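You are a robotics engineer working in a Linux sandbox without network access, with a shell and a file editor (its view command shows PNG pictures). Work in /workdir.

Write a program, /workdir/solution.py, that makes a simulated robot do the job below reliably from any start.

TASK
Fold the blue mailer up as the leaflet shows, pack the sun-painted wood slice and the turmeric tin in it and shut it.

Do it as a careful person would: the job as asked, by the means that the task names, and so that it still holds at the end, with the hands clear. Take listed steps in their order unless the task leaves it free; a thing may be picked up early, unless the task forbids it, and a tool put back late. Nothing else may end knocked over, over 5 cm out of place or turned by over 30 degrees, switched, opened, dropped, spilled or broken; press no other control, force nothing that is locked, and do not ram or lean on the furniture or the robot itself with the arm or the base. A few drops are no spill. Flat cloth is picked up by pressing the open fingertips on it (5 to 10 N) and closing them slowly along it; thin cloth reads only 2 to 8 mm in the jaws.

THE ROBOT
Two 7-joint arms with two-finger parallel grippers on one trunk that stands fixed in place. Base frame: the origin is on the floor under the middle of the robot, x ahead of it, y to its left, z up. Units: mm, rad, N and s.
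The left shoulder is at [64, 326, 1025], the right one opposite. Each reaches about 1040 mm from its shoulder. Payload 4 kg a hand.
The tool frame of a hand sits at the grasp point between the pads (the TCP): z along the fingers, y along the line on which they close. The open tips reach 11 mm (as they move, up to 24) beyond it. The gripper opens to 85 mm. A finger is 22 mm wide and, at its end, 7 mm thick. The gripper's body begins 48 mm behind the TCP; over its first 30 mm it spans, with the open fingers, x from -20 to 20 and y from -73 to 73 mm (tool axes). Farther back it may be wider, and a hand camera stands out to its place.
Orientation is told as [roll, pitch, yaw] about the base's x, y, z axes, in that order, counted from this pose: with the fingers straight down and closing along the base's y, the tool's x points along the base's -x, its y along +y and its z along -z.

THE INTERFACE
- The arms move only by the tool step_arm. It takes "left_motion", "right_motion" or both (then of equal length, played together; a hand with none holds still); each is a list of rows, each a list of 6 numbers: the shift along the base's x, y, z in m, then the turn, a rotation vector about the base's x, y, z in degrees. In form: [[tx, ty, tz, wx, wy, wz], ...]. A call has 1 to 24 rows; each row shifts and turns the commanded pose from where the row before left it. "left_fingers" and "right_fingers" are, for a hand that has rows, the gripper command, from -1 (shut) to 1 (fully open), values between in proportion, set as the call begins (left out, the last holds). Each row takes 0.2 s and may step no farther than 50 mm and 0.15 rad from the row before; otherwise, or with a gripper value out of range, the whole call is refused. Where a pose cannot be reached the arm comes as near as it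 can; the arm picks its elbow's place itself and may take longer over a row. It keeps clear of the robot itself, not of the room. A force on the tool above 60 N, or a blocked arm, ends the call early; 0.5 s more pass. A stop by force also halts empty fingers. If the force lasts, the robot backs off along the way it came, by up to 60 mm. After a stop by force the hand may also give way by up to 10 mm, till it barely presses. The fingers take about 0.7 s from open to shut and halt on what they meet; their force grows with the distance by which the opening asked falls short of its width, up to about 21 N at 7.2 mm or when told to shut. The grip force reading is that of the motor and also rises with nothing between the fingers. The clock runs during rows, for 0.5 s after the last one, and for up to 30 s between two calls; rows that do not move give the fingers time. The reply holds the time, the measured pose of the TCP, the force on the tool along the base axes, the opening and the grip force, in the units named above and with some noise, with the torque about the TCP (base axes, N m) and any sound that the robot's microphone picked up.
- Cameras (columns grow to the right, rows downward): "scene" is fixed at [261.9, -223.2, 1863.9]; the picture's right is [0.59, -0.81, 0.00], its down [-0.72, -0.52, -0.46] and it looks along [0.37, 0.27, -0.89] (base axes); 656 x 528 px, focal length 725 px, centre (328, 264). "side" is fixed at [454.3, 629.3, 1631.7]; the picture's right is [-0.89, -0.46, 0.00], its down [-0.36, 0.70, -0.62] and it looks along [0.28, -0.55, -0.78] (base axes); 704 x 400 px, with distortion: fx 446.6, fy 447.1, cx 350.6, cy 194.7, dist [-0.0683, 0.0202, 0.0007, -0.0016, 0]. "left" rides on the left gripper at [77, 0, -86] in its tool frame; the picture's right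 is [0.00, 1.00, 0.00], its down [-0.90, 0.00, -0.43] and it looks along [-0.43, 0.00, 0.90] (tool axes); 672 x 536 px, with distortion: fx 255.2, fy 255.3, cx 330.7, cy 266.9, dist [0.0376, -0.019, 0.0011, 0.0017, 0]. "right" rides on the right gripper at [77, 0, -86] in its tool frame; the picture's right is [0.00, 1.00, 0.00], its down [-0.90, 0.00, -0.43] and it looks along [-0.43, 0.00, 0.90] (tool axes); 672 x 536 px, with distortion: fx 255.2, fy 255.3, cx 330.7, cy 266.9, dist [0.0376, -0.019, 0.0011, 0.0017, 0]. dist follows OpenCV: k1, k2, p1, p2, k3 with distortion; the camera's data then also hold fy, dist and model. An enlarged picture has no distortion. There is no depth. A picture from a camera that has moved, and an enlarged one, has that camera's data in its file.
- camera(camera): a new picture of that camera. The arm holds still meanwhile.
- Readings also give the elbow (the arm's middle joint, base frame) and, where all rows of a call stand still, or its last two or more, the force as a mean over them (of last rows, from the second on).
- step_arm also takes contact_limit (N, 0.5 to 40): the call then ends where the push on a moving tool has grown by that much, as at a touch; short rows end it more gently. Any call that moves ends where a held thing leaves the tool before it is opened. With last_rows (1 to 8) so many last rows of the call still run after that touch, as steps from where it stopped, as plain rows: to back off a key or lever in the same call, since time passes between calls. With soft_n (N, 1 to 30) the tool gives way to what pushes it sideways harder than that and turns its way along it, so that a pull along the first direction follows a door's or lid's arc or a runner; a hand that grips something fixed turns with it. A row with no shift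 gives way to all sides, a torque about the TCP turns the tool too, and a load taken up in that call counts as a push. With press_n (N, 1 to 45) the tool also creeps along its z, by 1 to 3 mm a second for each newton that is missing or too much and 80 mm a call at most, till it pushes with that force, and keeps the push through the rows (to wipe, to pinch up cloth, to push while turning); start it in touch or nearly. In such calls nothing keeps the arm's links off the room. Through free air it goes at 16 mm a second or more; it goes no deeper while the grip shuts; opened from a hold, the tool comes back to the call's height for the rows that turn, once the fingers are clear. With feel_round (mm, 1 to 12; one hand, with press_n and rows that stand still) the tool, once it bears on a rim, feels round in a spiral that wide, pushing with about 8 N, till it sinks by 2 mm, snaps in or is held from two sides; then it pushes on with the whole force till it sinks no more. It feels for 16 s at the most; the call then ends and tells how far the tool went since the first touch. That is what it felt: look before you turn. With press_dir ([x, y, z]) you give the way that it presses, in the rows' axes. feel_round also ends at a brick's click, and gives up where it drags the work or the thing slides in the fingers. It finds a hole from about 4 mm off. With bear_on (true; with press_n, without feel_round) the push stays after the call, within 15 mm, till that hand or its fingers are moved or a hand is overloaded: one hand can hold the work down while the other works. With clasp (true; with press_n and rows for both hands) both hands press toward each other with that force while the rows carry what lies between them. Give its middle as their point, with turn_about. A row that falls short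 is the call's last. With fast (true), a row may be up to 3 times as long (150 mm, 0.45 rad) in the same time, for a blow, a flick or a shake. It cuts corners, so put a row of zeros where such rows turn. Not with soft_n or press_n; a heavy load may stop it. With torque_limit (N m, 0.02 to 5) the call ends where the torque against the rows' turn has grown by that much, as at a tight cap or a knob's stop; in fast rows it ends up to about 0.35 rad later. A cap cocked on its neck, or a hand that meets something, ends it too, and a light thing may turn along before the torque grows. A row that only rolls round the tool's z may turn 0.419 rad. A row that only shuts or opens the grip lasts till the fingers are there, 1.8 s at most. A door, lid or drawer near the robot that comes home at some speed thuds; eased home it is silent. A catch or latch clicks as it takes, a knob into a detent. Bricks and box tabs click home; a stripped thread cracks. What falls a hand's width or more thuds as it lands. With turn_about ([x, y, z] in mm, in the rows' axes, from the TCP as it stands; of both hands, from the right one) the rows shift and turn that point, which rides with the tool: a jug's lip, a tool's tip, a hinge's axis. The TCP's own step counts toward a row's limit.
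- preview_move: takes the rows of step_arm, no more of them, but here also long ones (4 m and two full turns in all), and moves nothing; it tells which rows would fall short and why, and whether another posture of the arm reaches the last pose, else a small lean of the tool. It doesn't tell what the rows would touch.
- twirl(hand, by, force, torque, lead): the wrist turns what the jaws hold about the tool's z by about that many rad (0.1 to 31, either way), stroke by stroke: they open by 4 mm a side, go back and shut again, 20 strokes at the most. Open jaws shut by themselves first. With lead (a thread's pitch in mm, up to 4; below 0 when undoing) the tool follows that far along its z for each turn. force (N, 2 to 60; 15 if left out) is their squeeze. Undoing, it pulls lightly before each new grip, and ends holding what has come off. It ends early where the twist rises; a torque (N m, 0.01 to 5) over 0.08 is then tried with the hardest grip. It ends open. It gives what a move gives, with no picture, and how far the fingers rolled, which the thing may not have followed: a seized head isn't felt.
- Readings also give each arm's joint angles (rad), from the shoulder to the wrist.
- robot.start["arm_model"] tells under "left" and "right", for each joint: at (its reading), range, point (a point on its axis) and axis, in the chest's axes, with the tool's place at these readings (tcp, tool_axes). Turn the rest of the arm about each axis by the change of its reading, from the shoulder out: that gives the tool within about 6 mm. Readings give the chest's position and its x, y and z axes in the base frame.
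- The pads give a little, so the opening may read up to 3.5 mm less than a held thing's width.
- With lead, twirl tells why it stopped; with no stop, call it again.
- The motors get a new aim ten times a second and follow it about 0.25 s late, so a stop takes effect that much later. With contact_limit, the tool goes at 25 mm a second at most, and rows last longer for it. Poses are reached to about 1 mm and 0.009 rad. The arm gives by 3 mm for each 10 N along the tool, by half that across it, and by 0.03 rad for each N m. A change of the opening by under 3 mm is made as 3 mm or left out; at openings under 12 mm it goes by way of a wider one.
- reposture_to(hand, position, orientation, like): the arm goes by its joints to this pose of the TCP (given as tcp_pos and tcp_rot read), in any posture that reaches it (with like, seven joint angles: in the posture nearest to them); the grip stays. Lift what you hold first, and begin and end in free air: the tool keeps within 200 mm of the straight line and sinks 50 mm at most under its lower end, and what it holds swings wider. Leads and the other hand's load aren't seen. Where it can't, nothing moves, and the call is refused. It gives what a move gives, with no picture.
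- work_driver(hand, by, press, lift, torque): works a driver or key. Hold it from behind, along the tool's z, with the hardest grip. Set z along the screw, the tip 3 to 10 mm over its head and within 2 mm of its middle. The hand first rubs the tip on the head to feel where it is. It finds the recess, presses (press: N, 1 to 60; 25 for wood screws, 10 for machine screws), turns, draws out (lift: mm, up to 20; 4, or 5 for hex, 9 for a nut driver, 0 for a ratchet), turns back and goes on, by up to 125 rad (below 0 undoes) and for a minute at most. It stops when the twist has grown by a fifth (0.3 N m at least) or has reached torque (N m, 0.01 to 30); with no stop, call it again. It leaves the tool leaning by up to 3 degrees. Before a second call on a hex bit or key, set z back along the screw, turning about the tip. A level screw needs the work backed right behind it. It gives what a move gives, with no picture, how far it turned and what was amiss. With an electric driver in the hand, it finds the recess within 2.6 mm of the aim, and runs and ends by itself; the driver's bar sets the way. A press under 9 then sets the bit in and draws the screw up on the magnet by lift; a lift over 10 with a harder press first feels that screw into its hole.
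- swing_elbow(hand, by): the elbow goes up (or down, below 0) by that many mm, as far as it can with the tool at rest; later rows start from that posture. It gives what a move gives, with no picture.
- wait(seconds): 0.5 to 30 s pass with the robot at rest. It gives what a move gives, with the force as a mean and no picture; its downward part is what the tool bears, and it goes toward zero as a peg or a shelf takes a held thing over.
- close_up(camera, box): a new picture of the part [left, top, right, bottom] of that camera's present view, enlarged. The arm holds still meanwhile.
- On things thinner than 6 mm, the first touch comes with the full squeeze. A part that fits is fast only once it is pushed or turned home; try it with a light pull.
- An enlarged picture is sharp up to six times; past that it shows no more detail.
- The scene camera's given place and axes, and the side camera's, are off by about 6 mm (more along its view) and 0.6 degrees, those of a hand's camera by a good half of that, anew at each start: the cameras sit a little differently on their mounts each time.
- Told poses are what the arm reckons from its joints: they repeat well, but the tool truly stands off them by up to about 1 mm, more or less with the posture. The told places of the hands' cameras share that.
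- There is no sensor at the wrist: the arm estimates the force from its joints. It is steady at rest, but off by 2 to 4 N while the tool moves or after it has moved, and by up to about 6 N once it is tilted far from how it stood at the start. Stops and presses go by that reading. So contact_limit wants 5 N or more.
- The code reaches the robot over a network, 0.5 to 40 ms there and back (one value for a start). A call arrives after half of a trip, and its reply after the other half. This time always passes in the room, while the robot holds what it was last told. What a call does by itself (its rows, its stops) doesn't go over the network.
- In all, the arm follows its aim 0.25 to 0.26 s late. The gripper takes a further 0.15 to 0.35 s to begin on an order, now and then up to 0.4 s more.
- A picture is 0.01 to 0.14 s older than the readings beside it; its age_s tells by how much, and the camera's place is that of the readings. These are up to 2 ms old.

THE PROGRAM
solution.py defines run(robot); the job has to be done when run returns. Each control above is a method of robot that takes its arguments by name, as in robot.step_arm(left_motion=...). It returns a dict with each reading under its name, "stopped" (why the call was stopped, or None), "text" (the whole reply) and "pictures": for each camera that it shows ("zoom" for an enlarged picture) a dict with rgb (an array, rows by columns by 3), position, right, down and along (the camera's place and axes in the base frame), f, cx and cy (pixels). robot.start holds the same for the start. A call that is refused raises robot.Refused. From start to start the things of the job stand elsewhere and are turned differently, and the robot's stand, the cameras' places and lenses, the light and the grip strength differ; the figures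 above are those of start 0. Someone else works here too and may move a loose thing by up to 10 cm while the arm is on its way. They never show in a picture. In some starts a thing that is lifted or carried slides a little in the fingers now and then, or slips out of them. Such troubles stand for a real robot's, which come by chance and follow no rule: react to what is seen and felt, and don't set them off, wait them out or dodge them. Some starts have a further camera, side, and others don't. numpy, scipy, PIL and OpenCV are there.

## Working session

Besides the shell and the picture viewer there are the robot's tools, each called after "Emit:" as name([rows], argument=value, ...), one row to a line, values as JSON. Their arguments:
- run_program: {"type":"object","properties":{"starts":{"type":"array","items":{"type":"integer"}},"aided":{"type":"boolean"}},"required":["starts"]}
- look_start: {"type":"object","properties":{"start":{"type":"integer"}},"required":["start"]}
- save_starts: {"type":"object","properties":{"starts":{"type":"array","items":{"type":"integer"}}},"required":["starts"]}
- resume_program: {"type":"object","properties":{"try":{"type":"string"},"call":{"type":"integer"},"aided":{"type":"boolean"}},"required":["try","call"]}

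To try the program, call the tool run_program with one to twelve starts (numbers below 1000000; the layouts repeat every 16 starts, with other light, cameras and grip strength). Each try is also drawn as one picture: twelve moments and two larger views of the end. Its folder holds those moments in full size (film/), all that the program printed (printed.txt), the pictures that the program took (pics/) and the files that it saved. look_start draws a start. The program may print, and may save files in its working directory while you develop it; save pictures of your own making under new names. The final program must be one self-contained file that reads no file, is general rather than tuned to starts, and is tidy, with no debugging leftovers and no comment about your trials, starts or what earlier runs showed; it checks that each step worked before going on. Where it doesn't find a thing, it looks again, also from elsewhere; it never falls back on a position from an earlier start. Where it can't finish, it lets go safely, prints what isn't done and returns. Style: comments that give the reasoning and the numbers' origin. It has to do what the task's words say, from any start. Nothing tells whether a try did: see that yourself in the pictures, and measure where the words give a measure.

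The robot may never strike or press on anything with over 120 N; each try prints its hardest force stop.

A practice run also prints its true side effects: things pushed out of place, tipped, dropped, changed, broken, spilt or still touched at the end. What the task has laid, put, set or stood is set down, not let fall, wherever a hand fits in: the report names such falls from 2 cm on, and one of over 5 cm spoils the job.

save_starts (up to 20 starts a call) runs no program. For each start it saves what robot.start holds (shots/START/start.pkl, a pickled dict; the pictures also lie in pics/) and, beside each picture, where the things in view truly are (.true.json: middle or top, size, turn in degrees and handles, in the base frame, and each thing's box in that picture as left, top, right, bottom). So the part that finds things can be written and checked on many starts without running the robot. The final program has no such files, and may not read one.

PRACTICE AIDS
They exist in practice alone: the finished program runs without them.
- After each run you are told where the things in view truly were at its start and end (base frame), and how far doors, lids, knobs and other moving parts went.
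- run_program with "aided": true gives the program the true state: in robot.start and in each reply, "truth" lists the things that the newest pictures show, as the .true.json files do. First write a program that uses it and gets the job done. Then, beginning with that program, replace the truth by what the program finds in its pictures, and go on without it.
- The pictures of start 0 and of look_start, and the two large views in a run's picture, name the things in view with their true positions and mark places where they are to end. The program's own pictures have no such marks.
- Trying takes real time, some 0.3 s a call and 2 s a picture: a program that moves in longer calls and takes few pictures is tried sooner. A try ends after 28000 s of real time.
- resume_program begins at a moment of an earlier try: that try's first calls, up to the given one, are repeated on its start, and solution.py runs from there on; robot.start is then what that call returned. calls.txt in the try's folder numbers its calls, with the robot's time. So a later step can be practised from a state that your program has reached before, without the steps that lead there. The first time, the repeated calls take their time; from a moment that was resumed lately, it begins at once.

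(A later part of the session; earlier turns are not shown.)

```bash
cd /workdir && cat src/d_job.py
```

```text
# ---------------------------------------------------------------- the job

THING_WIDTH, THING_HEIGHT = 53.5, 16.5   # both things, to half a millimetre
USUAL_TABLE = 740.0                      # only the first guess at the table's height
WORK_X = 590.0                           # where both arms reach the mailer from every side
SHOULDER = vec(64, 326, 1025)            # the left one, from the task
TRIES = 4


def side_creases(s):
    return [f"{NAME[s]} {panel}" for panel in ("outer", "top", "inner")]


def ear_creases(s):
    return [f"{NAME[s]} {END[k]} ear" for k in (FRONT, BACK)]


class Job:
    def __init__(self, robot):
        self.robot = robot
        self.arms = Arms(robot)
        self.mounts = {NAME[s]: np.eye(4) for s in SIDES}
        self.station = frame((WORK_X, 0, USUAL_TABLE))   # on the table, 100 mm in from its edge
        self.box = self.station                          # the mailer's pose
        self.folds = {name: 0.0 for name in PANELS if name != "floor"}
        self.locked = set()                              # creases that a finished side holds square
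        self.things = {}                                 # name: the middle of its top
        self.packed = []

    # ------------------------------------------------------------ moves in the mailer's frame

    def go(self, s, *poses, **how):
        self.arms.move({s: [self.box @ pose for pose in poses]}, **how)

    def go_both(self, paths, **how):
        self.arms.move({s: [self.box @ pose for pose in poses] for s, poses in paths.items()}, **how)

    def bear_down(self, s, pose, newtons):
        """Press down at a pose.  The arm gives like a spring, for each newton 0.56 mm up and
        0.22 mm away from its shoulder, so the aim is set that far the other way."""
        pose = self.box @ pose
        away = (pose[:3, 3] - SHOULDER * (1, s, 1)) * (1, 1, 0)
        give = vec(0, 0, 0.56) + 0.22 * away / np.linalg.norm(away)
        self.arms.move({s: [pose, shifted(pose, *-newtons * give)]}, step=4, rest=1)

    def insist(self, s, pose, times):
        """Aim further by what the hand falls short of a pose, which raises its push."""
        for _ in range(times):
            short = (self.box @ pose)[:3, 3] - self.arms.pose(s)[:3, 3]
            self.arms.move({s: [shifted(self.arms.aim[s], *short)]}, step=3, rest=1)

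    def straighten(self, s):
        """Give an arm its usual posture, well out to its side, where the hand may swing."""
        outside = self.station @ inward(s, -30, 350, 260, 65)
        aim = self.arms.aim[s]
        self.arms.move({s: [shifted(aim, *outside[:3, 3] - aim[:3, 3])]})
        self.arms.reposture(s, outside)

    def stand_by(self, sides=SIDES, number=0):
        """Take those of the hands that hold nothing to a lookout."""
        free = [s for s in sides if s not in self.arms.held]
        for s in free:
            if self.arms.twisted(s):
                self.straighten(s)
        goals = {s: self.station @ lookout(s, number) for s in free}
        paths = {s: [goal] for s, goal in goals.items() if np.linalg.norm(gap(self.arms.aim[s], goal)) > 6}
        if paths:
            self.arms.move(paths, grip=OPEN, rest=1)
            self.arms.resync(paths)

    def let_go(self, s):
        """Open a pinch on the front wall and leave it by the front, clear of the lid's flaps."""
        self.arms.fingers(s, 26)
        off = backed(self.arms.aim[s], 38)
        self.arms.move({s: [off, shifted(off, -30, 0, 0), shifted(backed(off, 52), -60, 0, 0)]}, step=20)
        self.stand_by([s])

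    def withdraw(self):
        """After a hitch: set down what is held, let go, and take both hands clear."""
        for s in list(self.arms.held):
            aim = self.arms.aim[s]
            room = carry(aim, (0, 0, 24))[2] - self.station[2, 3] - 4
            try:
                self.arms.move({s: [shifted(aim, 0, 0, -max(room, 0))]}, step=5, limit=7)
            except Hitch:
                pass   # the touch that was looked for
        for s in SIDES:
            if self.arms.opening(s) > 1 and self.arms.opening(s) < 70:
                self.arms.fingers(s, self.arms.opening(s) + (8 if self.arms.opening(s) > 40 else 16))
            self.arms.held.pop(s, None)
        for s in SIDES:
            out = backed(self.arms.pose(s), 70)
            rise = np.clip(self.station[2, 3] + 180 - out[2, 3], 0, None)
            try:
                self.arms.move({s: [out, shifted(out, 0, s * 40, rise)]}, step=20)
            except Hitch as hitch:
                print(f"The {NAME[s]} hand draws back no further: {hitch}.")
        for s in SIDES:
            self.straighten(s)

    # ------------------------------------------------------------ looking

    def view(self, camera):
        view = View(camera, self.robot.camera(camera=camera)["pictures"][camera])
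        view.mount = self.mounts.get(camera, view.mount)
        return view

    def look(self, unsure=(), aloft=False):
        """Measure the mailer with the free hands' cameras; creases in `unsure` may be at any angle."""
        # Creases that were never bent lie flat; the others rest within some degrees.
        slack = {name: 6 for name, angle in self.folds.items()
                 if name in unsure or (abs(angle) > 1 and name not in self.locked)}
        pose_slack = (8, 8, 8, 5, 8, 3) if aloft else (5, 5, 0, 0, 0, 3)

        def fit(pose):
            pose, folds, share = fit_mailer(views, pose, self.folds, pose_slack, slack)
            other = dict(folds)
            for name in unsure:
                other[name] = search_fold(views, pose, other, name)
            return (pose, folds, share) if other == folds else fit_mailer(views, pose, other, pose_slack, slack)

        expected = self.box
        if not aloft:
            yaw = np.degrees(np.arctan2(expected[1, 0], expected[0, 0]))
            expected = frame((*expected[:2, 3], self.station[2, 3]), (0, 0, yaw))
        for number in (0, 2, 1, 3):
            self.stand_by(number=number)
            views = [self.view(NAME[s]) for s in SIDES if s not in self.arms.held]
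            pose, folds, share = fit(expected)
            if share < 0.85:
                anew = fit(pose if aloft else search_mailer(views, expected, folds, 130, 40))
                pose, folds, share = max((pose, folds, share), anew, key=lambda found: found[2])
            if share > 0.65:
                self.box, self.folds = pose, folds
                return views
        raise Hitch("the mailer is not seen as it should be")

    def confirm(self, expected, within):
        """Look whether creases rest at the angles that a step should have left them at."""
        self.folds.update(expected)
        self.look(unsure=list(expected))
        for name, angle in expected.items():
            if abs(self.folds[name] - angle) > within:
                raise Hitch(f"the {name} crease rests at {self.folds[name]:.0f} degrees")

    def spot(self, name, views):
        """Look for a thing all over the near part of the table in the given views."""
        for view in views:
            for s in SIDES:
                found = find_thing(view, name, self.station @ frame((130, s * 250, THING_HEIGHT)), 260)
                if found is not None:
                    self.things[name] = found
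                    return True
        return False

    def seek(self, name):
        for number in range(4):
            self.stand_by(number=number)
            if self.spot(name, (self.view(camera) for camera in ("left", "right", "scene"))):
                return
        raise Hitch(f"the {name} is nowhere to be seen")

    def survey(self):
        """Measure the cameras' mounts, the table and the blank together, and find the things."""
        for s in SIDES:
            self.arms.reposture(s, self.station @ inward(s, -30, 350, 260, 65))
        views = []
        for number in (3, 1, 2, 0):
            self.stand_by(number=number)
            views += [self.view(NAME[s]) for s in SIDES]
        pose = search_mailer(views[-4:], self.station @ frame((40, 0, 0)), self.folds, 160, 180)
        self.box, _, share = fit_mailer(views, pose, self.folds, (8, 8, 20, 0, 0, 3), {}, self.mounts)
        if share < 0.75:
            raise Hitch("the pictures of the blank do not agree")
        height = self.box[2, 3]
        edge = {s: find_table_edge([v for v in views if v.camera == NAME[s]], height, s * 220) for s in SIDES}
        if None in edge.values():
            raise Hitch("the table's edge is not seen")
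        skew = np.degrees(np.arctan2(edge[RIGHT] - edge[LEFT], 440))
        self.station = frame(((edge[LEFT] + edge[RIGHT]) / 2, 0, height), (0, 0, skew)) @ frame((100, 0, 0))
        for name in (SLICE, TIN):
            if not self.spot(name, views[::-1]):
                self.seek(name)

    # ------------------------------------------------------------ the two things

    def grasp_at(self, s, top, lean):
        """The grasp on a thing on the table.  The hand leans 35 degrees aside from its shoulder:
        straight toward it, the wrist's last joint would be at its limit."""
        toward = SHOULDER * (1, s, 1) - top
        bearing = np.degrees(np.arctan2(toward[1], toward[0])) + s * 35
        return around_thing((*top[:2], self.station[2, 3]), bearing, lean)

    def lean_to_reach(self, s, top):
        """The wrist, 309 mm behind the TCP, can be 735 mm from the shoulder; 25 are kept spare."""
        for lean in range(15, 50, 5):
            wrist = backed(self.grasp_at(s, top, lean), 309)[:3, 3] + (0, 0, 100)
            if np.linalg.norm(wrist - SHOULDER * (1, s, 1)) < 710:
                return lean
        raise Hitch("a thing lies out of reach")

    def pick_up(self, name):
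        """Grip a thing where a last close look shows it.  Gives the hand and its lean."""
        height = 100
        for _ in range(8):
            top = self.things[name]
            s = LEFT if top[1] > 0 else RIGHT
            lean = self.lean_to_reach(s, top)
            self.arms.move({s: [shifted(self.grasp_at(s, top, lean), 0, 0, height)]}, grip=OPEN, rest=1)
            seen = find_thing(self.view(NAME[s]), name, frame(top), 130)
            if seen is None and height == 100:
                self.seek(name)
                continue
            steady = seen is not None and np.linalg.norm(seen - top) < height / 7
            self.things[name] = top if seen is None else seen
            if steady and height < 100:
                self.arms.move({s: [self.grasp_at(s, seen, lean)]}, step=5, limit=10)
                self.arms.take(s, THING_WIDTH, "the " + name)
                return s, lean
            height = 30 if steady else 100
        raise Hitch(f"the {name} does not keep still")

    def park(self, name, s, lean):
        """Carry the held thing, just above the table, to where no flap or hand will come."""
        place = carry(self.station, (160, s * 370, THING_HEIGHT))
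        if any(np.linalg.norm(top - place) < 100 for other, top in self.things.items() if other != name):
            place = place + (0, s * 110, 0)
        down = self.grasp_at(s, place, lean)
        self.arms.move({s: [shifted(self.arms.aim[s], 0, 0, 12), shifted(down, 0, 0, 12)]}, step=20, turn=4)
        self.things[name] = place
        self.arms.move({s: [down]}, step=4)
        self.arms.fingers(s, OPEN)
        self.arms.move({s: [shifted(down, 0, 0, 100)]}, step=25)

    def make_room(self):
        """The flaps sweep 270 mm round the blank, and the hands come in low from both sides."""
        for name in self.things:
            u, v, _ = carry(np.linalg.inv(self.station), self.things[name])
            near = min(np.hypot(u, v), np.linalg.norm(self.things[name] - self.box[:3, 3]))
            if near < 320 or (u < 90 and abs(v) < 450):
                s, lean = self.pick_up(name)
                self.park(name, s, lean)
                self.stand_by([s])

    def find_inside(self, name, views):
        for view in views:
            for layer in range(len(self.packed) + 1):
                plane = self.box @ frame((0, 0, CARD + THING_HEIGHT * (layer + 1)))
                found = find_thing(view, name, plane, 56)
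                if found is not None and abs(carry(np.linalg.inv(self.box), found)[0]) < 30:
                    return found
        return None

    def note_packed(self, name, lookouts):
        """Look into the box for a thing."""
        views = self.look()
        found = self.find_inside(name, views)
        for number in lookouts:
            if found is None:
                self.stand_by(number=number)
                found = self.find_inside(name, [self.view(NAME[s]) for s in SIDES])
        if found is not None:
            self.things[name] = found
            self.packed.append(name)
        return found is not None

    def pack(self, name):
        for s in list(self.arms.held):
            self.let_go(s)
        if self.note_packed(name, ()):
            return
        s, lean = self.pick_up(name)
        if lean > 15:   # leaning further, the hand would not fit into the box
            self.park(name, s, lean)
            s, lean = self.pick_up(name)
        # The things lie staggered, which leaves room for a finger between them.
        u, v, z = 16, -s * 32.5, CARD
        if self.packed:
            first = carry(np.linalg.inv(self.box), self.things[self.packed[0]])
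            u, v = -11, -np.sign(first[1]) * 32.5
            if np.hypot(first[0] - u, first[1] - v) < 62:   # no room beside it: on top of it
                u, v, z = np.clip(first[0], -11, 16), np.clip(first[1], -25, 25), CARD + THING_HEIGHT
        # Tilted 14 degrees about the thing's inner edge, the outer knuckle passes over the wall.
        half = 1 if v > 0 else -1
        down = about((u, v - half * THING_WIDTH / 2, z), (half * 14, 0, 0)) @ around_thing((u, v, z), 180, lean)
        beside = around_thing((-15, s * 210, 12), 180, lean)
        self.arms.move({s: [shifted(self.arms.aim[s], 0, 0, 12), self.box @ beside]}, step=20, turn=4)
        self.go(s, shifted(beside, 0, 0, 62), shifted(down, -15 - u, 0, 74 - z), shifted(down, 0, 0, 50),
                step=20, turn=4)
        self.go(s, shifted(down, 0, 0, 12), step=8)
        self.go(s, down, step=3)
        self.arms.fingers(s, self.arms.opening(s) + 8)
        self.go(s, shifted(down, 0, 0, 20), step=5)
        self.go(s, shifted(down, 0, 0, 50), shifted(down, -15 - u, 0, 90), shifted(beside, 0, 0, 110), step=25)
        if not self.note_packed(name, (1, 2)):
            raise Hitch(f"the {name} is not seen in the box")

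    # ------------------------------------------------------------ front and back wall

    def slide_to_edge(self):
        """Slide the flat blank till its front wall stands 26 mm over the table's edge.

        Two fingertips in diagonally opposite inner corners of the outline cage it."""
        goal = self.station @ frame((-16, 0, 0))
        for _ in range(TRIES):
< truncated lines 307-356 >
...s bent to, so bend it to 150.

        The pinch gets to 138 before its knuckle meets the floor; a fingertip does the rest."""
        if self.folds["front"] < 30:
            self.slide_to_edge()
            self.scoop_front()
        else:
            self.pinch(RIGHT, front_pinch(self.folds["front"]), "the front wall")
        self.go(LEFT, shifted(on_front_edge(138), 0, 110, 100), grip=0)
        self.go(RIGHT, *[front_pinch(angle) for angle in sweep(self.folds["front"], 138, 4)], rest=1)
        self.folds["front"] = 80
        self.go(LEFT, shifted(on_front_edge(138), 0, 0, 10))
        self.go(LEFT, on_front_edge(138), on_front_edge(141), step=3, rest=1)
        self.arms.fingers(RIGHT, 13)
        self.go(RIGHT, shifted(front_pinch(138), 15, -50, 13), shifted(front_pinch(120), 0, -90, 50), step=15)
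        self.go(LEFT, *[on_front_edge(angle) for angle in sweep(141, 156, 3)], rest=1)
        self.insist(LEFT, on_front_edge(156), 3)
        self.go(LEFT, on_front_edge(140), on_front_edge(125), shifted(on_front_edge(110), -10, 0, 25), step=20)
        self.go(LEFT, shifted(on_front_edge(110), -10, 80, 70))
        # The ears bend outward a little where they meet the floor.
        self.folds.update({f"{NAME[s]} front ear": -12 for s in SIDES})
        self.confirm({"front": 88}, 10)

    def fold_back(self):
        """Lift the blank by its front wall, so that a finger gets under the back wall; then bend
        that wall to 150 like the front one."""
        self.pinch(RIGHT, front_pinch(self.folds["front"]), "the front wall")
        self.go(RIGHT, front_pinch(70), shifted(front_pinch(55), 0, 0, 6), step=8)
        # Turned by 20 degrees, the back wall's left end comes within the left arm's reach.
        ground = self.box = self.station @ frame((5, 0, 0), (0, 0, 20))
        self.go(RIGHT, shifted(front_pinch(55), 0, 0, 6), shifted(front_pinch(35), 0, 0, 25), step=10, turn=3.5, rest=1)

        def tipped(tilt, height):
            return frame((0, 0, height)) @ about((-HALF_U, 0, 0), (0, -tilt, 0))

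        # Under the blank's weight the front crease opens to about 50 degrees.
        self.box, self.folds["front"] = ground @ tipped(15, 25), 50
        self.look(aloft=True)
        angle = self.folds["back"]
        self.pinch(LEFT, back_pinch(angle), "the back wall")
        self.box, self.folds["front"] = ground, 74
        self.arms.fingers(RIGHT, 50)
        self.go(RIGHT, shifted(front_pinch(35), -40, 0, 55), shifted(front_pinch(70), 0, -170, 130), step=20)
        # Stand it on the front crease, which the table then holds while the back wall turns.
        self.go(LEFT, tipped(30, 4) @ back_pinch(angle), step=8, turn=3.5, rest=1)
        self.go(LEFT, *[tipped(tilt, tilt / 10) @ back_pinch(max(angle, (30 - tilt) * 1.7))
                        for tilt in sweep(30, 0, 2.5)], rest=1)
        self.go(LEFT, *[back_pinch(a) for a in sweep(max(angle, 51), 138, 4)], rest=1)
        self.folds["back"] = 75
        self.go(RIGHT, *[shifted(on_back(138), *way) for way in ((20, -150, 120), (20, 0, 60), (5, 0, 8))], grip=0)
        self.go(RIGHT, on_back(138), on_back(141), step=3, rest=1)
        self.arms.fingers(LEFT, 13)
        self.go(LEFT, backed(back_pinch(138), 60), step=15)
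        press = inward(LEFT, 0, 180, CARD, 60, (-11, 0, tip_reach(68)))
        self.go(LEFT, shifted(back_pinch(120), 0, 100, 50), shifted(press, 0, 10, 50))
        self.go(LEFT, shifted(press, 0, 0, 10), grip=68)
        self.bear_down(LEFT, press, 15)
        self.go(RIGHT, *[on_back(a) for a in sweep(141, 157, 3)], rest=1)
        self.insist(RIGHT, on_back(157), 2)
        # Let the wall up slowly, leaning the hand out sideways before the lid meets its camera.
        self.go(RIGHT, on_back(140), on_back(125, 60, 30, 45), on_back(110, 50, 50, 65), on_back(90, 45, 60, 65),
                shifted(on_back(90, 45, 60, 65), 6, -10, 0), shifted(on_back(90, 45, 60, 35), 6, -110, 30), step=20)
        self.go(LEFT, shifted(press, 0, 0, 30), shifted(press, 0, 40, 100))
        self.folds.update({f"{NAME[s]} back ear": -9 for s in SIDES})
        self.confirm({"back": 85}, 10)

    # ------------------------------------------------------------ ears, sides, wings and tuck

    def hold(self, s, grip=holding):
        """Have one hand hold the front wall upright, with the mailer square on its station."""
        if s in self.arms.held:
            return
        if -s in self.arms.held:
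            self.let_go(-s)
            self.look()
        self.pinch(s, grip(s, self.folds["front"]), "the front wall", 30, 38, 60)
        self.go(s, grip(s, 90), step=8)
        self.box, self.folds["front"] = self.station, 90
        self.go(s, grip(s, 90), step=8, turn=3.5, rest=1)
        self.look()

    def fold_flap(self, s, k, name, crease, low, high, give=0):
        """Fold an ear or a wing flat against its wall; from there it springs back to square.

        low and high are the hand's height and pitch for the first push and for the squeeze, and
        give is how far the wall yields to the push.  The shut hand pushes, as an open finger
        curls when it is pushed on its back."""
        def at(inside, past, level, opening=0):
            return inward(s, k * (HALF_U - inside), crease - past, *level, (0, 0, tip_reach(opening)))

        between = (vec(*low) + high) / 2
        self.go(s, shifted(at(-36, -90, low), 0, 0, 10), grip=0)
        self.go(s, at(-36, -37, low), at(8, -37, low), at(20 + give, -26, low), step=12)
        self.go(s, at(22 + give, -16, between), at(19 + give, -10, high), step=6)
        self.arms.fingers(s, 36)
        # The inner finger pushes the flap on, 27 mm from its crease; the outer one passes behind
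        # the wall, with room for that to lean.
        self.go(s, at(3, -8, high, 48), grip=48, step=6, rest=1)
        self.go(s, at(3, 15, high, 48), at(2, 28, high, 48), step=8)
        self.go(s, at(2, 28, high), grip=0, step=3, rest=4)
        squeezed = self.arms.opening(s)
        # The outer pad stays on the wall, which the flap's spring would otherwise lever outward.
        self.go(s, at(12, 28, high, 24), grip=24, step=3, rest=3)
        self.go(s, at(12, -20, high, 24), step=8)
        self.go(s, at(12, -90, high, 24))
        # Wall and flap together read 6 to 8 mm, the wall alone 3.
        if not 4.5 < squeezed < 11:
            raise Hitch(f"the {name} and its wall were squeezed to {squeezed} mm")
        self.confirm({name: 91}, 25)

    def fold_ear(self, s, k):
        self.hold(-s)
        # Low down, the wall does not lean in and dig the ear into the side flap.
        self.fold_flap(s, k, f"{NAME[s]} {END[k]} ear", EAR_V, (17, 30), (30, 18))

    def square_back(self):
        """Nudge the back wall upright: leaning out, it lifts its ears, and they prop a side open."""
        behind = shifted(on_back(self.folds["back"], 45, 60, 45), 12, 0, 0)
        self.go(RIGHT, shifted(behind, 10, -110, 40), behind, grip=0, step=25)
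        self.go(RIGHT, on_back(93, 45, 60, 45), step=4, rest=1)
        self.go(RIGHT, behind, shifted(behind, 10, -110, 40), step=25)
        self.folds["back"] = 86

    def raise_side(self, s):
        """Get under a flat side flap and push it up to about 70 degrees."""
        self.go(s, rolling(s, 240, 110, 45), rolling(s, 232, 14, 35), grip=0)
        # The holder tips the mailer by 8 degrees, which lifts the flap's end 40 mm.
        level = self.arms.aim[-s]
        tip = self.box @ about((0, -s * HALF_V, 0), (s * 8, 0, 0)) @ np.linalg.inv(self.box)
        self.arms.move({-s: [tip @ level]}, step=8, turn=3, rest=1)
        self.go(s, rolling(s, 190, 14, 35), step=10)
        self.arms.move({s: [self.box @ rolling(s, 187, 35, 30)], -s: [level]}, step=6, turn=3, rest=1)
        self.go(s, *[rolling(s, v, z, 30) for v, z in ((170, 62), (145, 66), (117, 62))], step=8)
        self.arms.fingers(s, 50)

    def roll_side(self, s):
        """Raise the outer wall, roll the inner one over the ears and click its tab into the floor."""
        self.hold(-s)
        if s == RIGHT and self.folds["back"] < 84:
            self.square_back()
        if self.folds[NAME[s] + " outer"] < 15:
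            self.raise_side(s)
        else:   # it has been rolled before and stands curled: the open jaws go round it
            self.go(s, rolling(s, 230, 100, 40, 75), rolling(s, 175, 24, 30, 75), grip=75)
            self.go(s, *[rolling(s, v, z, 30, 75) for v, z in ((130, 20), (103, 30), (88, 40))], step=8)
        # The outer pad keeps the wall upright while the other one wraps the flap over it.
        self.go(s, rolling(s, 86, 42, 30, 50), grip=50, step=6)
        self.go(s, *[rolling(s, 84.5, 42, pitch, 50) for pitch in sweep(30, 90, 6)], rest=1)
        for z, opening in ((31, 36), (20, 28)):
            self.go(s, rolling(s, 84.5, z, 90, opening), grip=opening, step=6, rest=3)
        clicks = self.arms.clicks
        # Only with the tips near the floor does the inner wall's foot slide home; rocking the
        # shut fingers then walks it down into the slot.
        self.go(s, rolling(s, 84.5, 12, 90, 28), step=6)
        self.go(s, rolling(s, 84.5, 12, 90, 14), grip=0, step=6, rest=4)
        for _ in range(3):
            self.go(s, *[rolling(s, 84.5, 10, pitch, 12) for pitch in (80, 90)], turn=2, rest=1)
            if self.arms.clicks > clicks:
                break
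        self.go(s, rolling(s, 92.5, 14, 90, 26), grip=26, rest=3)
        # A push on the wall's top seats the tab and brings the ears' walls upright.
        self.go(s, rolling(s, 92.5, 80, 90, 26))
        self.go(s, rolling(s, 78, 73, 90), grip=0, rest=3)
        self.go(s, rolling(s, 78, 59, 90), step=3, rest=2)
        self.go(s, rolling(s, 78, 90, 90), rolling(s, 190, 140, 90))
        self.folds["back"] = 89
        self.confirm(dict.fromkeys(side_creases(s), 90), 15)
        self.locked.update(["front", "back"] + side_creases(s) + ear_creases(s))
        self.folds.update(dict.fromkeys(self.locked, 89.5))

    def fold_tuck(self):
        """Bent to 115 the flap rests near 57, and the spring left in it later keeps the lid shut."""
        self.hold(RIGHT)
        lid, start = self.folds["lid"] + self.folds["back"] - 90, self.folds["tuck"]
        # The hand turns over by way of its camera facing the lid; the other way lies the wrist's limit.
        self.go(LEFT, *[shifted(backed(tuck_pinch(lid, angle), 90), 0, 70, 0) for angle in (90, start)])
        self.pinch(LEFT, tuck_pinch(lid, start), "the tuck flap", 34)
        self.go(LEFT, *[tuck_pinch(0, angle) for angle in sweep(start, 115, 7)], rest=1)
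        self.go(LEFT, *[tuck_pinch(0, angle) for angle in sweep(115, 57, 7)])
        self.arms.fingers(LEFT, 24)
        self.go(LEFT, backed(tuck_pinch(0, 57), 70), shifted(tuck_pinch(0, 57), 0, 140, 0), step=20)
        self.confirm({"tuck": 57}, 15)

    def fold_wing(self, s):
        self.hold(-s, holding if s == LEFT else holding_steeply)
        self.fold_flap(s, BACK, NAME[s] + " wing", WING_V, (112, 10), (112, 10), give=5)

    def press_rim(self):
        """Hold the box down by the top of its left wall, 6 mm outside the way of the lid's edge.

        Gives the way off it."""
        rim = inward(LEFT, 0, 79, WALL + 3, 6, (-11, 0, tip_reach(68)))
        self.go(LEFT, shifted(rim, 0, 70, 40), shifted(rim, 0, 0, 10), grip=68)
        self.go(LEFT, rim, shifted(rim, 0, 0, -12), step=4, rest=1)   # 12 mm of give are 18 N
        return [shifted(rim, 0, 0, 6), shifted(rim, 0, 70, 30)]

    def shut(self):
        """The tuck's tip clears the front wall only if it is bent to 104 with the lid at 59."""
        for s in list(self.arms.held):
            self.let_go(s)
            self.look()
        if self.folds["lid"] < 66:
            off_rim = self.press_rim()
            start = max(self.folds["lid"], 0)
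            way = [(start, 60)] + [(lid, tuck) for lid, tuck in (
                (10, 68), (30, 72), (43, 88), (50, 110), (54, 115), (60, 114), (66, 111)) if lid > start or tuck > 100]
            first = astride(*way[0], 40)
            self.go(RIGHT, shifted(first, 0, -130, 60), shifted(first, 0, 0, 60), shifted(first, 0, 0, 20), grip=40)
            self.go(RIGHT, *[astride(lid, tuck, 40) for lid, tuck in way], on_lid(70, 12, 40), step=6, rest=1)
            self.go(LEFT, *off_rim, step=10)
        else:
            self.go(RIGHT, shifted(on_lid(70, 12, 40), 0, 0, 60), grip=40)
        home = on_lid(90, 5, 40)
        self.go(RIGHT, on_lid(80, 5, 40), home, shifted(home, 0, 0, -4), step=4, rest=1, limit=15)
        self.go(RIGHT, shifted(home, 0, 0, 15), step=5)
        self.go(RIGHT, shifted(home, 0, 0, 80))
        self.folds["tuck"] = 90
        self.confirm({"lid": 91}, 9)

    # ------------------------------------------------------------ all in order

    def steps(self):
        """What is to be done, how, and the creases that it bends."""
        return [
            ("finding the mailer and the things", self.survey, (), None),
            ("making room round the blank", self.make_room, (), []),
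            ("folding the front wall", self.fold_front, (), ["front"]),
            ("folding the back wall", self.fold_back, (), ["front", "back"]),
            *[(f"folding the {name}", self.fold_ear, (s, k), [END[k], name])
              for s in SIDES for k, name in zip((FRONT, BACK), ear_creases(s))],
            ("rolling the right side", self.roll_side, (RIGHT,), side_creases(RIGHT)),
            ("rolling the left side", self.roll_side, (LEFT,), side_creases(LEFT)),
            ("packing the wood slice", self.pack, (SLICE,), []),
            ("packing the turmeric tin", self.pack, (TIN,), []),
            ("folding the tuck flap", self.fold_tuck, (), ["lid", "tuck"]),
            ("folding the left wing", self.fold_wing, (LEFT,), ["lid", "left wing"]),
            ("folding the right wing", self.fold_wing, (RIGHT,), ["lid", "right wing"]),
            ("shutting the lid", self.shut, (), ["lid", "tuck"])]

    def attempt(self, title, action, arguments, creases):
        """Do a step; after a hitch take the hands away, see how things stand and do it again."""
        for number in range(TRIES):
            try:
                if number:
                    self.withdraw()
                    if creases is not None:
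                        self.look(unsure=creases)
                action(*arguments)
                return True
            except Hitch as hitch:
                print(f"While {title}: {hitch}.")
        return False


def run(robot):
    job = Job(robot)
    steps = job.steps()
    for number, step in enumerate(steps):
        if not job.attempt(*step):
            print("Not done: " + ", ".join(title for title, *_ in steps[number:]) + ".")
            try:
                job.withdraw()
            except Hitch as hitch:
                print(f"The hands are not quite clear: {hitch}.")
            return
    print("The mailer is folded, packed and shut.")
```

```bash
cd /workdir && cat src/a_head.py src/c_arms.py
```

```text
"""Fold the blue mailer as its leaflet shows, pack the wood slice and the tin in it, and shut it.

Card springs back, so each crease is folded well past square while the other hand holds the
work.  The mailer is measured by fitting a model of its panels to the hand cameras' pictures.
Lengths are in mm and angles in degrees.  The mailer's frame has its origin under the middle of
its floor, u toward the lid, v to the left and z up.  s is a side (1 left, -1 right) and k an
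end (-1 front, 1 back).
"""
import re

import cv2
import numpy as np
from scipy.spatial.transform import Rotation

LEFT, RIGHT = 1, -1
FRONT, BACK = -1, 1
SIDES = (LEFT, RIGHT)
NAME = {LEFT: "left", RIGHT: "right"}
END = {FRONT: "front", BACK: "back"}
SLICE, TIN = "wood slice", "turmeric tin"


class Hitch(Exception):
    """A step did not go as it should."""


# ---------------------------------------------------------------- geometry

def vec(*values):
    return np.array(values, float)


def sin(angle):
    return np.sin(np.radians(angle))


def cos(angle):
    return np.cos(np.radians(angle))


def frame(shift=(0, 0, 0), turn=(0, 0, 0)):
    """4 x 4 pose from a shift and a rotation vector."""
    pose = np.eye(4)
    pose[:3, :3] = cv2.Rodrigues(np.radians(np.array(turn, float)))[0]
    pose[:3, 3] = shift
    return pose


def about(point, turn):
    return frame(point, turn) @ frame(-np.array(point, float))


def carry(pose, points):
    return np.asarray(points, float) @ pose[:3, :3].T + pose[:3, 3]


def shifted(pose, *shift):
    return frame(shift) @ pose


def backed(pose, distance):
    """The tool pose drawn back along its fingers."""
    return pose @ frame((0, 0, -distance))


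def gap(start, end):
    """Shift and rotation vector that lead from one pose to another."""
    turn = Rotation.from_matrix(end[:3, :3] @ start[:3, :3].T).as_rotvec()
    return end[:3, 3] - start[:3, 3], np.degrees(turn)


def sweep(start, end, step):
    """Even steps from start (left out) to end."""
    return np.linspace(start, end, max(1, int(np.ceil(abs(end - start) / step))) + 1)[1:]


# ---------------------------------------------------------------- the mailer
# All sizes were measured on the flat blank in rectified close pictures.

CARD = 2.7                      # thickness
HALF_U, HALF_V = 51.5, 83.0     # from the floor's middle to its creases
WALL, LID = 59.0, 99.0          # crease to crease
EAR_V, WING_V = 79.0, 71.0      # creases of the ears and of the lid's wings
EAR_END, FLAP_U = 127.0, 52.4   # the inner corners between an ear and a side flap


def panel_table():
    """name: (parent, point on the crease, its axis, outline), as the blank lies flat."""
    def both_halves(half):
        return half + [(u, -v) for u, v in half[::-1]]

    rim, brow = HALF_U + WALL, HALF_U + WALL + LID
    notch = [(11 * cos(a) - rim, 11 * sin(a)) for a in (1, 30, 60, 90)]
    tuck = [(brow, 67.3), (241, 67.3), (249.6, 64.9), (256.5, 59.9), (260.4, 53), (262, 45)]
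    ear = [(54.1, EAR_V), (54.1, 123.1), (58, EAR_END), (92.1, EAR_END), (106.4, 102.4), (108, EAR_V)]
    wing = [(112.3, WING_V), (113.8, 79.7), (118.8, 89.5), (127.1, 100.4), (139.5, 111.3),
            (154.3, 121.6), (184.9, 121.6), (202.4, WING_V)]
    table = {
        "floor": (None, None, None, both_halves([(-HALF_U, HALF_V), (HALF_U, HALF_V)])),
        "front": ("floor", (-HALF_U, 0), (0, 1), both_halves(notch + [(-rim, 80.3), (-HALF_U, 80.3)])),
        "back": ("floor", (HALF_U, 0), (0, -1), both_halves([(HALF_U, 80.3), (rim, 80.3)])),
        "lid": ("back", (rim, 0), (0, -1), both_halves([(rim, 72.4), (brow, 72.4)])),
        "tuck": ("lid", (brow, 0), (0, -1), both_halves(tuck))}
    for s in SIDES:
        side = NAME[s]
        for name, parent, crease, outline in (
                ("front ear", "front", EAR_V, [(-u, v) for u, v in ear]),
                ("back ear", "back", EAR_V, ear),
                ("outer", "floor", HALF_V, [(-FLAP_U, HALF_V), (-FLAP_U, 142), (FLAP_U, 142), (FLAP_U, HALF_V)]),
                ("top", side + " outer", 142, [(-48.8, 142), (-48.8, 149), (48.8, 149), (48.8, 142)]),
                ("inner", side + " top", 149, [(-48.8, 149), (-45.6, 205.6), (45.6, 205.6), (48.8, 149)]),
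                ("wing", "lid", WING_V, wing)):
            table[f"{side} {name}"] = (parent, (0, s * crease), (s, 0), [(u, s * v) for u, v in outline])
    return table


PANELS = panel_table()


def panel_poses(pose, folds):
    """Pose of every panel's middle plane, given the floor's pose and the creases' angles."""
    poses = {}
    for name, (parent, point, axis, _) in PANELS.items():
        if parent is None:
            poses[name] = pose @ frame((0, 0, CARD / 2))
        else:
            poses[name] = poses[parent] @ about((*point, 0), vec(*axis, 0) * folds[name])
    return np.array(list(poses.values()))


def panel_samples():
    """Points every 5 mm round each panel with their outward ways, and points every 22 mm within."""
    rims, faces = [], []
    for index, (_, _, _, outline) in enumerate(PANELS.values()):
        corners = np.array(outline, np.float32)
        sense = np.sign(cv2.contourArea(corners, oriented=True))
        for a, b in zip(corners, np.roll(corners, -1, 0)):
            length = np.linalg.norm(b - a)
            count = max(1, round(length / 5))
            along = (b - a) / length
            rims += [(index, *(a + (b - a) * (i + 0.5) / count), sense * along[1], -sense * along[0])
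                     for i in range(count)]
        low, high = corners.min(0) + 4, corners.max(0) - 4
        faces += [(index, u, v) for u in np.linspace(low[0], high[0], int((high - low)[0] / 22) + 2)
                  for v in np.linspace(low[1], high[1], int((high - low)[1] / 22) + 2)
                  if cv2.pointPolygonTest(corners, (u, v), True) > 3]
    return np.array(rims), np.array(faces)


RIMS, FACES = panel_samples()


def on_panels(poses, index, uv, height=0.0):
    """Points of the flat blank, taken to where their panels are."""
    local = np.c_[uv, np.broadcast_to(height, len(uv)), np.ones(len(uv))]
    return np.einsum("nij,nj->ni", poses[np.asarray(index, int), :3], local)


# ---------------------------------------------------------------- moving

DOWNWARD = np.diag([-1.0, 1.0, -1.0])   # the tool's axes at roll, pitch and yaw 0
# Elbow up and out, wrist not flipped.  The arms are mirror images, so it serves for both.
POSTURE = vec(-0.6, 0.7, -0.7, 1.4, 0.0, 1.1, 1.6)
OPEN = 85.0


def tip_reach(opening):
    """How far the fingertips stand beyond the TCP: 24 mm shut, 11 mm wide open."""
    return 24 - 13 * (max(opening, 0) / OPEN) ** 2.6


class Arms:
    """Takes the hands along lists of poses in the base frame, and watches what they hold."""

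    def __init__(self, robot):
        self.robot = robot
        self.reading = robot.start
        self.aim = {s: self.pose(s) for s in SIDES}   # the poses that the next rows start from
        self.held = {}                                # side: opening on what the hand holds
        self.clicks = 0                               # heard so far

    def resync(self, sides):
        """The robot's own aim drifts by some mm from the sum of the rows; in free air it is the pose."""
        self.aim.update({s: self.pose(s) for s in sides})

    def pose(self, s):
        pose = frame(self.reading[NAME[s] + "_tcp_pos"])
        pose[:3, :3] = Rotation.from_euler("xyz", self.reading[NAME[s] + "_tcp_rot"]).as_matrix() @ DOWNWARD
        return pose

    def opening(self, s):
        return self.reading[NAME[s] + "_grip_width"]

    def twisted(self, s):
        """Whether the wrist has flipped over, which would bring its last joint to its limit."""
        return abs(self.reading[NAME[s] + "_joint angles"][4] - POSTURE[4]) > 1.3

    def reposture(self, s, pose):
        turns = Rotation.from_matrix(pose[:3, :3] @ DOWNWARD).as_euler("xyz")
        try:
            self.reading = self.robot.reposture_to(hand=NAME[s], position=pose[:3, 3].tolist(),
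                                                   orientation=turns.tolist(), like=POSTURE.tolist())
        except self.robot.Refused as refusal:
            raise Hitch(f"the {NAME[s]} arm cannot change its posture") from refusal
        self.resync([s])

    def track(self, paths, step, turn):
        """The paths cut into rows; the hands pass their n-th poses together."""
        track = [{s: self.aim[s] for s in paths}]
        for n in range(max(map(len, paths.values()))):
            start = track[-1]
            gaps = {s: gap(start[s], path[min(n, len(path) - 1)]) for s, path in paths.items()}
            count = int(max(np.ceil(max(np.linalg.norm(shift) / step, np.linalg.norm(spin) / turn, 1))
                            for shift, spin in gaps.values()))
            for part in np.arange(1, count + 1) / count:
                track.append({s: shifted(about(start[s][:3, 3], spin * part) @ start[s], *shift * part)
                              for s, (shift, spin) in gaps.items()})
        return track[1:]

    def move(self, paths, grip=None, step=40, turn=7.5, rest=0, limit=None):
        """paths is {side: poses}; grip an opening for all of them or {side: opening}.

        step and turn bound a row, rest adds still rows, limit ends at so strong a touch."""
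        grip = grip if isinstance(grip, dict) else {} if grip is None else dict.fromkeys(paths, grip)
        for s in grip:
            self.held.pop(s, None)
        track = self.track(paths, step, turn)
        track += track[-1:] * rest
        for _ in range(len(track) // 24 + 5):
            orders = {NAME[s] + "_motion": [] for s in paths}
            for poses in track[:24]:
                for s, pose in poses.items():
                    shift, spin = gap(self.aim[s], pose)
                    orders[NAME[s] + "_motion"].append([*(shift / 1000).tolist(), *spin.tolist()])
                    self.aim[s] = pose
            orders.update({NAME[s] + "_fingers": 2 * width / OPEN - 1 for s, width in grip.items()})
            if limit:
                orders["contact_limit"] = limit
            self.reading = self.robot.step_arm(**orders)
            self.clicks += bool(re.search("heard:.*click", self.reading["text"]))
            grip, track = {}, self.rest_of(track, step, turn)
            if not track:
                return
        raise Hitch("a move keeps being stopped")

    def rest_of(self, track, step, turn):
        """Check the reply to a track's first rows, and give the rows that are still to go."""
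        stopped, short = self.reading["stopped"], "out of reach" in self.reading["text"]
        if stopped or short:
            self.resync(track[0])
        for s, width in list(self.held.items()):
            if self.opening(s) < width / 2:
                del self.held[s]
                raise Hitch(f"the {NAME[s]} hand lost its hold")
        if short:
            raise Hitch("a pose is out of reach")
        if not stopped:
            return track[24:]
        if "held thing left" not in stopped:
            raise Hitch(stopped.split(";")[0])
        # Leaving card that the open fingers only pressed on is reported too: go on from that row.
        row = re.search(r"row (\d+)", stopped)
        left = track[int(row.group(1)) - 1 if row else 0:]
        return self.track({s: [poses[s] for poses in left] for s in track[0]}, step, turn)

    def fingers(self, s, opening):
        """Set the fingers with the hand at rest, and give the opening that they come to."""
        self.move({s: [self.aim[s]]}, grip=opening, rest=1)
        return self.opening(s)

    def take(self, s, thickness, what):
        """Shut the fingers on something of known thickness."""
        width = self.fingers(s, 0)
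        # The pads give by up to 3.5 mm on a thick thing; card that sits askew reads thicker.
        if not max(thickness / 2, thickness - 6) < width < thickness + 4:
            raise Hitch(f"the {NAME[s]} hand shut to {width} mm instead of on {what}")
        self.held[s] = width


# ---------------------------------------------------------------- poses of the hands
# In the mailer's frame.  A fingertip is 22 mm wide (tool x) and 6.5 mm thick (tool y).

def tool(point, along, camera, at=(0, 0, 24)):
    """Pose with the fingers along one way and the camera toward another, its point `at` on point."""
    z = vec(*along) / np.linalg.norm(along)
    x = vec(*camera) - z * (z @ camera)
    x /= np.linalg.norm(x)
    pose = frame(point)
    pose[:3, :3] = np.c_[x, np.cross(z, x), z]
    return pose @ frame(-vec(*at))


def inward(s, u, v, z, pitch, at=(0, 0, 24)):
    """From side s, pitched down toward the middle, the camera on top and the jaws closing along u."""
    return tool((u, s * v, z), (0, -s * cos(pitch), -sin(pitch)), (0, -s * sin(pitch), cos(pitch)), at)


def lookout(s, number):
    """Places to look from, clear of the upright lid; the first is also where a free hand waits.

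    They differ by turns about two axes, which is what tells a camera's mount."""
    u, v, z, pitch, yaw = ((0, 220, 145, 55, 0), (20, 200, 180, 90, 0),
                           (-90, 190, 160, 72, 55), (100, 200, 180, 80, -50))[number]
    return about((u, s * v, z), (0, 0, s * yaw)) @ inward(s, u, v, z, pitch)


def wall_pinch(s, k, angle, v, height, slant):
    """Pads on both faces of the front or back wall, the tips at v and `height` from its crease.

    The fingers slant in from the side: that keeps the knuckles off the table and the floor."""
    up, out = vec(k * cos(angle), 0, sin(angle)), vec(0, s, 0)
    return tool(vec(k * HALF_U, s * v, CARD / 2) + up * height,
                -up * cos(slant) - out * sin(slant), up * sin(slant) - out * cos(slant))


def front_pinch(angle):
    return wall_pinch(RIGHT, FRONT, angle, 45, 38, 52)


def back_pinch(angle):
    """On the back wall's left end and its ear, as the lid covers the wall's upper edge."""
    return wall_pinch(LEFT, BACK, angle, 76, 38, 55)


def holding(s, angle):
    """The pinch that steadies the mailer; it clears the side wall when that is up."""
    return wall_pinch(s, FRONT, angle, 25, 46, 45)


def holding_steeply(s, angle):
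    """The same beyond the wall's middle, where the knuckles pass between the folded wings."""
    return wall_pinch(s, FRONT, angle, -22, 44, 25)


def scoop(angle, opening):
    """The open hand, set for the pinch at 48 degrees, with the front wall's edge on its lower pad."""
    pinch = front_pinch(48)
    edge = WALL * vec(cos(48) - cos(angle), 0, sin(angle) - sin(48))
    across = vec(sin(48), 0, cos(48)) * (opening - CARD) / 2
    return shifted(backed(pinch, tip_reach(opening) - 24), *edge + across)


def on_front_edge(angle):
    """The shut left fingertips on the upper edge of the front wall, where it leans over the floor."""
    point = (-HALF_U - WALL * cos(angle), 35, CARD / 2 * (1 - cos(angle)) + WALL * sin(angle))
    return tool(point, (0, -sin(20), -cos(20)), (-1, 0, 0), (0, 6.5, 24))


def on_back(angle, height=72, v=15, lean=25):
    """The shut right fingertips' corner on the outside of the back wall and lid."""
    point = vec(HALF_U, -v, CARD / 2) + height * vec(cos(angle), 0, sin(angle))
    return tool(point + vec(sin(angle), 0, -cos(angle)) * CARD / 2, (0, sin(lean), -cos(lean)), (1, 0, 0),
                (-11, 6.5, 24))


def rolling(s, v, z, pitch, opening=0):
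    """Jaws that close across the side wall's creases, the outer pad's tip at v and z.

    The hand leans 22 degrees to the front, so that its camera stays clear of the lid."""
    along = vec(0, -s * cos(pitch), -sin(pitch)) * cos(22) + vec(sin(22), 0, 0)
    return tool((-6, s * v, z), along, (1, 0, 0), (0, -s * opening / 2, tip_reach(opening)))


def tuck_axes(lid, tuck):
    """The tuck flap's crease, the way from it along the flap, and the flap's outward normal."""
    crease = vec(HALF_U - LID * sin(lid), 0, CARD / 2 + WALL + LID * cos(lid))
    return crease, vec(-sin(lid + tuck), 0, cos(lid + tuck)), vec(cos(lid + tuck), 0, sin(lid + tuck))


def tuck_pinch(lid, tuck):
    crease, along, _ = tuck_axes(lid, tuck)
    return tool(crease + along * 20 + (0, 36, 0), vec(0, -cos(25), 0) - along * sin(25), -along)


def astride(lid, tuck, opening):
    """Astride the lid's front crease: one tip 30 mm down the tuck flap, the other on the lid.

    One finger alone slides off the flap; two of them set both angles at once."""
    crease, along, outward = tuck_axes(lid, tuck)
    _, forward, above = tuck_axes(lid, 0)
    front = crease + along * 30 + outward * CARD / 2
    depth = (crease - front) @ above + CARD / 2
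    span = above * depth - forward * np.sqrt(opening ** 2 - depth ** 2)
    lean = max(0, np.degrees(np.arctan2(span[2], span[0])))
    return tool(front, (sin(lean), 0, -cos(lean)), (0, 1, 0), (0, -opening / 2, tip_reach(opening)))


def on_lid(lid, lean, opening):
    """The rear fingertip on the lid, 25 mm behind its front crease."""
    crease, forward, above = tuck_axes(lid, 0)
    return tool(crease - forward * 25 + above * CARD / 2, (sin(lean), 0, -cos(lean)), (0, 1, 0),
                (0, opening / 2, tip_reach(opening)))


def around_thing(under, bearing, lean):
    """Round a thing that rests at the point `under`, the hand leaning toward a bearing.

    The tips come to 5.5 mm above the thing's underside."""
    toward = vec(cos(bearing), sin(bearing), 0)
    return tool(vec(*under) + (0, 0, 10.5), -toward * sin(lean) - (0, 0, cos(lean)), toward, (0, 0, 15))
```

```bash
cd /workdir && sed -n 300,362p src/d_job.py; cat dev/lg.sh dev/build.sh; ls runs | tail -20; grep ==== runs/038_start9/log.txt
```

```text
    def slide_to_edge(self):
        """Slide the flat blank till its front wall stands 26 mm over the table's edge.

        Two fingertips in diagonally opposite inner corners of the outline cage it."""
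        goal = self.station @ frame((-16, 0, 0))
        for _ in range(TRIES):
            self.look()
            shift, turn = gap(self.box, goal)
            if abs(shift[0]) < 5 and abs(shift[1]) < 20 and abs(turn[2]) < 3:
                return
            # Take the pair of corners that lies further from the table's edge.
            rear = LEFT if turn[2] < 0 else RIGHT

            def corners(room, *heights):
                return {s: [inward(s, s * rear * (FLAP_U + 6.5 + room), EAR_END + 11 + room, z, 90)
                            for z in heights] for s in SIDES}

            self.go_both(corners(8, 80, 15), grip=0)
            self.go_both(corners(8, -2), step=4, limit=14)
            self.go_both(corners(0.7, -2), step=3)
            start, cage = self.box, corners(0.7, -2)
            parts = sweep(0, 1, 1 / (1 + np.linalg.norm(shift) / 8 + abs(turn[2]) / 3))
            way = [shifted(about(start[:3, 3], turn * part) @ start, *shift * part) for part in parts]
            self.arms.move({s: [pose @ cage[s][0] for pose in way] for s in SIDES}, rest=1)
            self.box = goal
            self.go_both(corners(6, 0, 10), step=4)
            self.go_both(corners(6, 80))
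        raise Hitch("the blank does not come to the table's edge")

    def scoop_front(self):
        """Hold the floor down, lift the overhanging wall on a fingertip and shut the fingers on it."""
        press = inward(LEFT, 0, 45, CARD, 60, (-11, 0, tip_reach(68)))
        under = shifted(scoop(0, 58), 0, 0, -3)
        self.go_both({LEFT: [shifted(press, 0, 0, 90), shifted(press, 0, 0, 8)],
                      RIGHT: [shifted(front_pinch(70), 0, 0, 60), shifted(under, -28, 0, 28)]},
                     grip={LEFT: 68, RIGHT: 58})
        self.bear_down(LEFT, press, 20)
        self.go(RIGHT, shifted(under, -28, 0, 0), under, step=8)
        self.go(RIGHT, *[scoop(angle, 58) for angle in sweep(0, 48, 4)], rest=1)
        self.go(RIGHT, front_pinch(48), grip=0, step=6, rest=2)
        self.folds["front"] = 48
        self.arms.take(RIGHT, CARD, "the front wall")
        self.go(LEFT, shifted(press, 0, 0, 10), step=5)
        self.go(LEFT, shifted(press, 0, 105, 120))

    def pinch(self, s, pose, what, opening=40, clear=45, ahead=0):
        """Come in along the fingers, the last `clear` mm by feel, and shut them on one layer of card.

        The way begins `ahead` mm further to the front."""
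        self.go(s, shifted(backed(pose, 90), -ahead, 0, 0), grip=opening)
        self.go(s, shifted(backed(pose, clear), -ahead / 2, 0, 0), backed(pose, clear), step=20)
        self.go(s, pose, step=5, limit=12)
        self.arms.take(s, CARD, what)

    def fold_front(self):
        """A crease rests about 60 degrees short of where it was bent to, so bend it to 150.

        The pinch gets to 138 before its knuckle meets the floor; a fingertip does the rest."""
        if self.folds["front"] < 30:
            self.slide_to_edge()
            self.scoop_front()
        else:
            self.pinch(RIGHT, front_pinch(self.folds["front"]), "the front wall")
#!/bin/bash
# lg.sh RUNNO [from] [to] : compact log
f=$(ls -d /workdir/runs/$(printf %03d ${1%_*})_start$(echo $1 | grep -q _ && echo ${1#*_} || echo "*"))/log.txt
awk -v a=${2:-0} -v b=${3:-99999} '{ if (match($0,/\[[0-9]+\]/)) n=substr($0,RSTART+1,RLENGTH-2)+0; if (n>=a && n<=b) print }' $f | grep -vE "^\[[0-9]+\] camera" | { [ -n "$Q" ] && cat || sed -E 's/ q=\[[^]]*\]//g'; } | sed -E 's/ +/ /g; s/\[ /[/g; s/ \]/]/g; s/; the commanded pose.*//; s/ [0-9]+s / /' | cut -c1-${W:-200}
#!/bin/bash
# usage: build.sh final | build.sh dev "RESUME=None;STOP_AT=None;VERBOSE=0;TRIES=1"
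cd /workdir
cat src/a_head.py src/b_vision.py src/c_arms.py src/d_job.py > /tmp/sol.py
if [ "$1" = dev ]; then cat dev/hook.py >> /tmp/sol.py; echo "RESUME=None;STOP_AT=None;VERBOSE=0;PRE=None" >> /tmp/sol.py; echo "$2" >> /tmp/sol.py; fi
python3 -m py_compile /tmp/sol.py && cp /tmp/sol.py solution.py
029_start0
030_start0
031_start0
032_start0
033_start0
034_start0
035_start0
036_start0
037_start1
037_start2
037_start3
037_start4
037_start5
037_start6
038_start10
038_start11
038_start6
038_start7
038_start8
038_start9
==== [0] finding the mailer and the things real=0
==== [14] making room round the blank real=43
==== [25] folding the front wall real=75
==== [61] folding the back wall real=223
==== [113] folding the left front ear real=460
==== [132] folding the left back ear real=545
==== [144] folding the right front ear real=611
==== [168] folding the right back ear real=713
==== [180] rolling the right side real=798
==== [204] rolling the left side real=1019
==== [239] packing the wood slice real=1219
==== [260] packing the turmeric tin real=1278
==== [278] folding the tuck flap real=1329
==== [297] folding the left wing real=1436
==== [309] folding the right wing real=1505
==== [335] shutting the lid real=1611
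```

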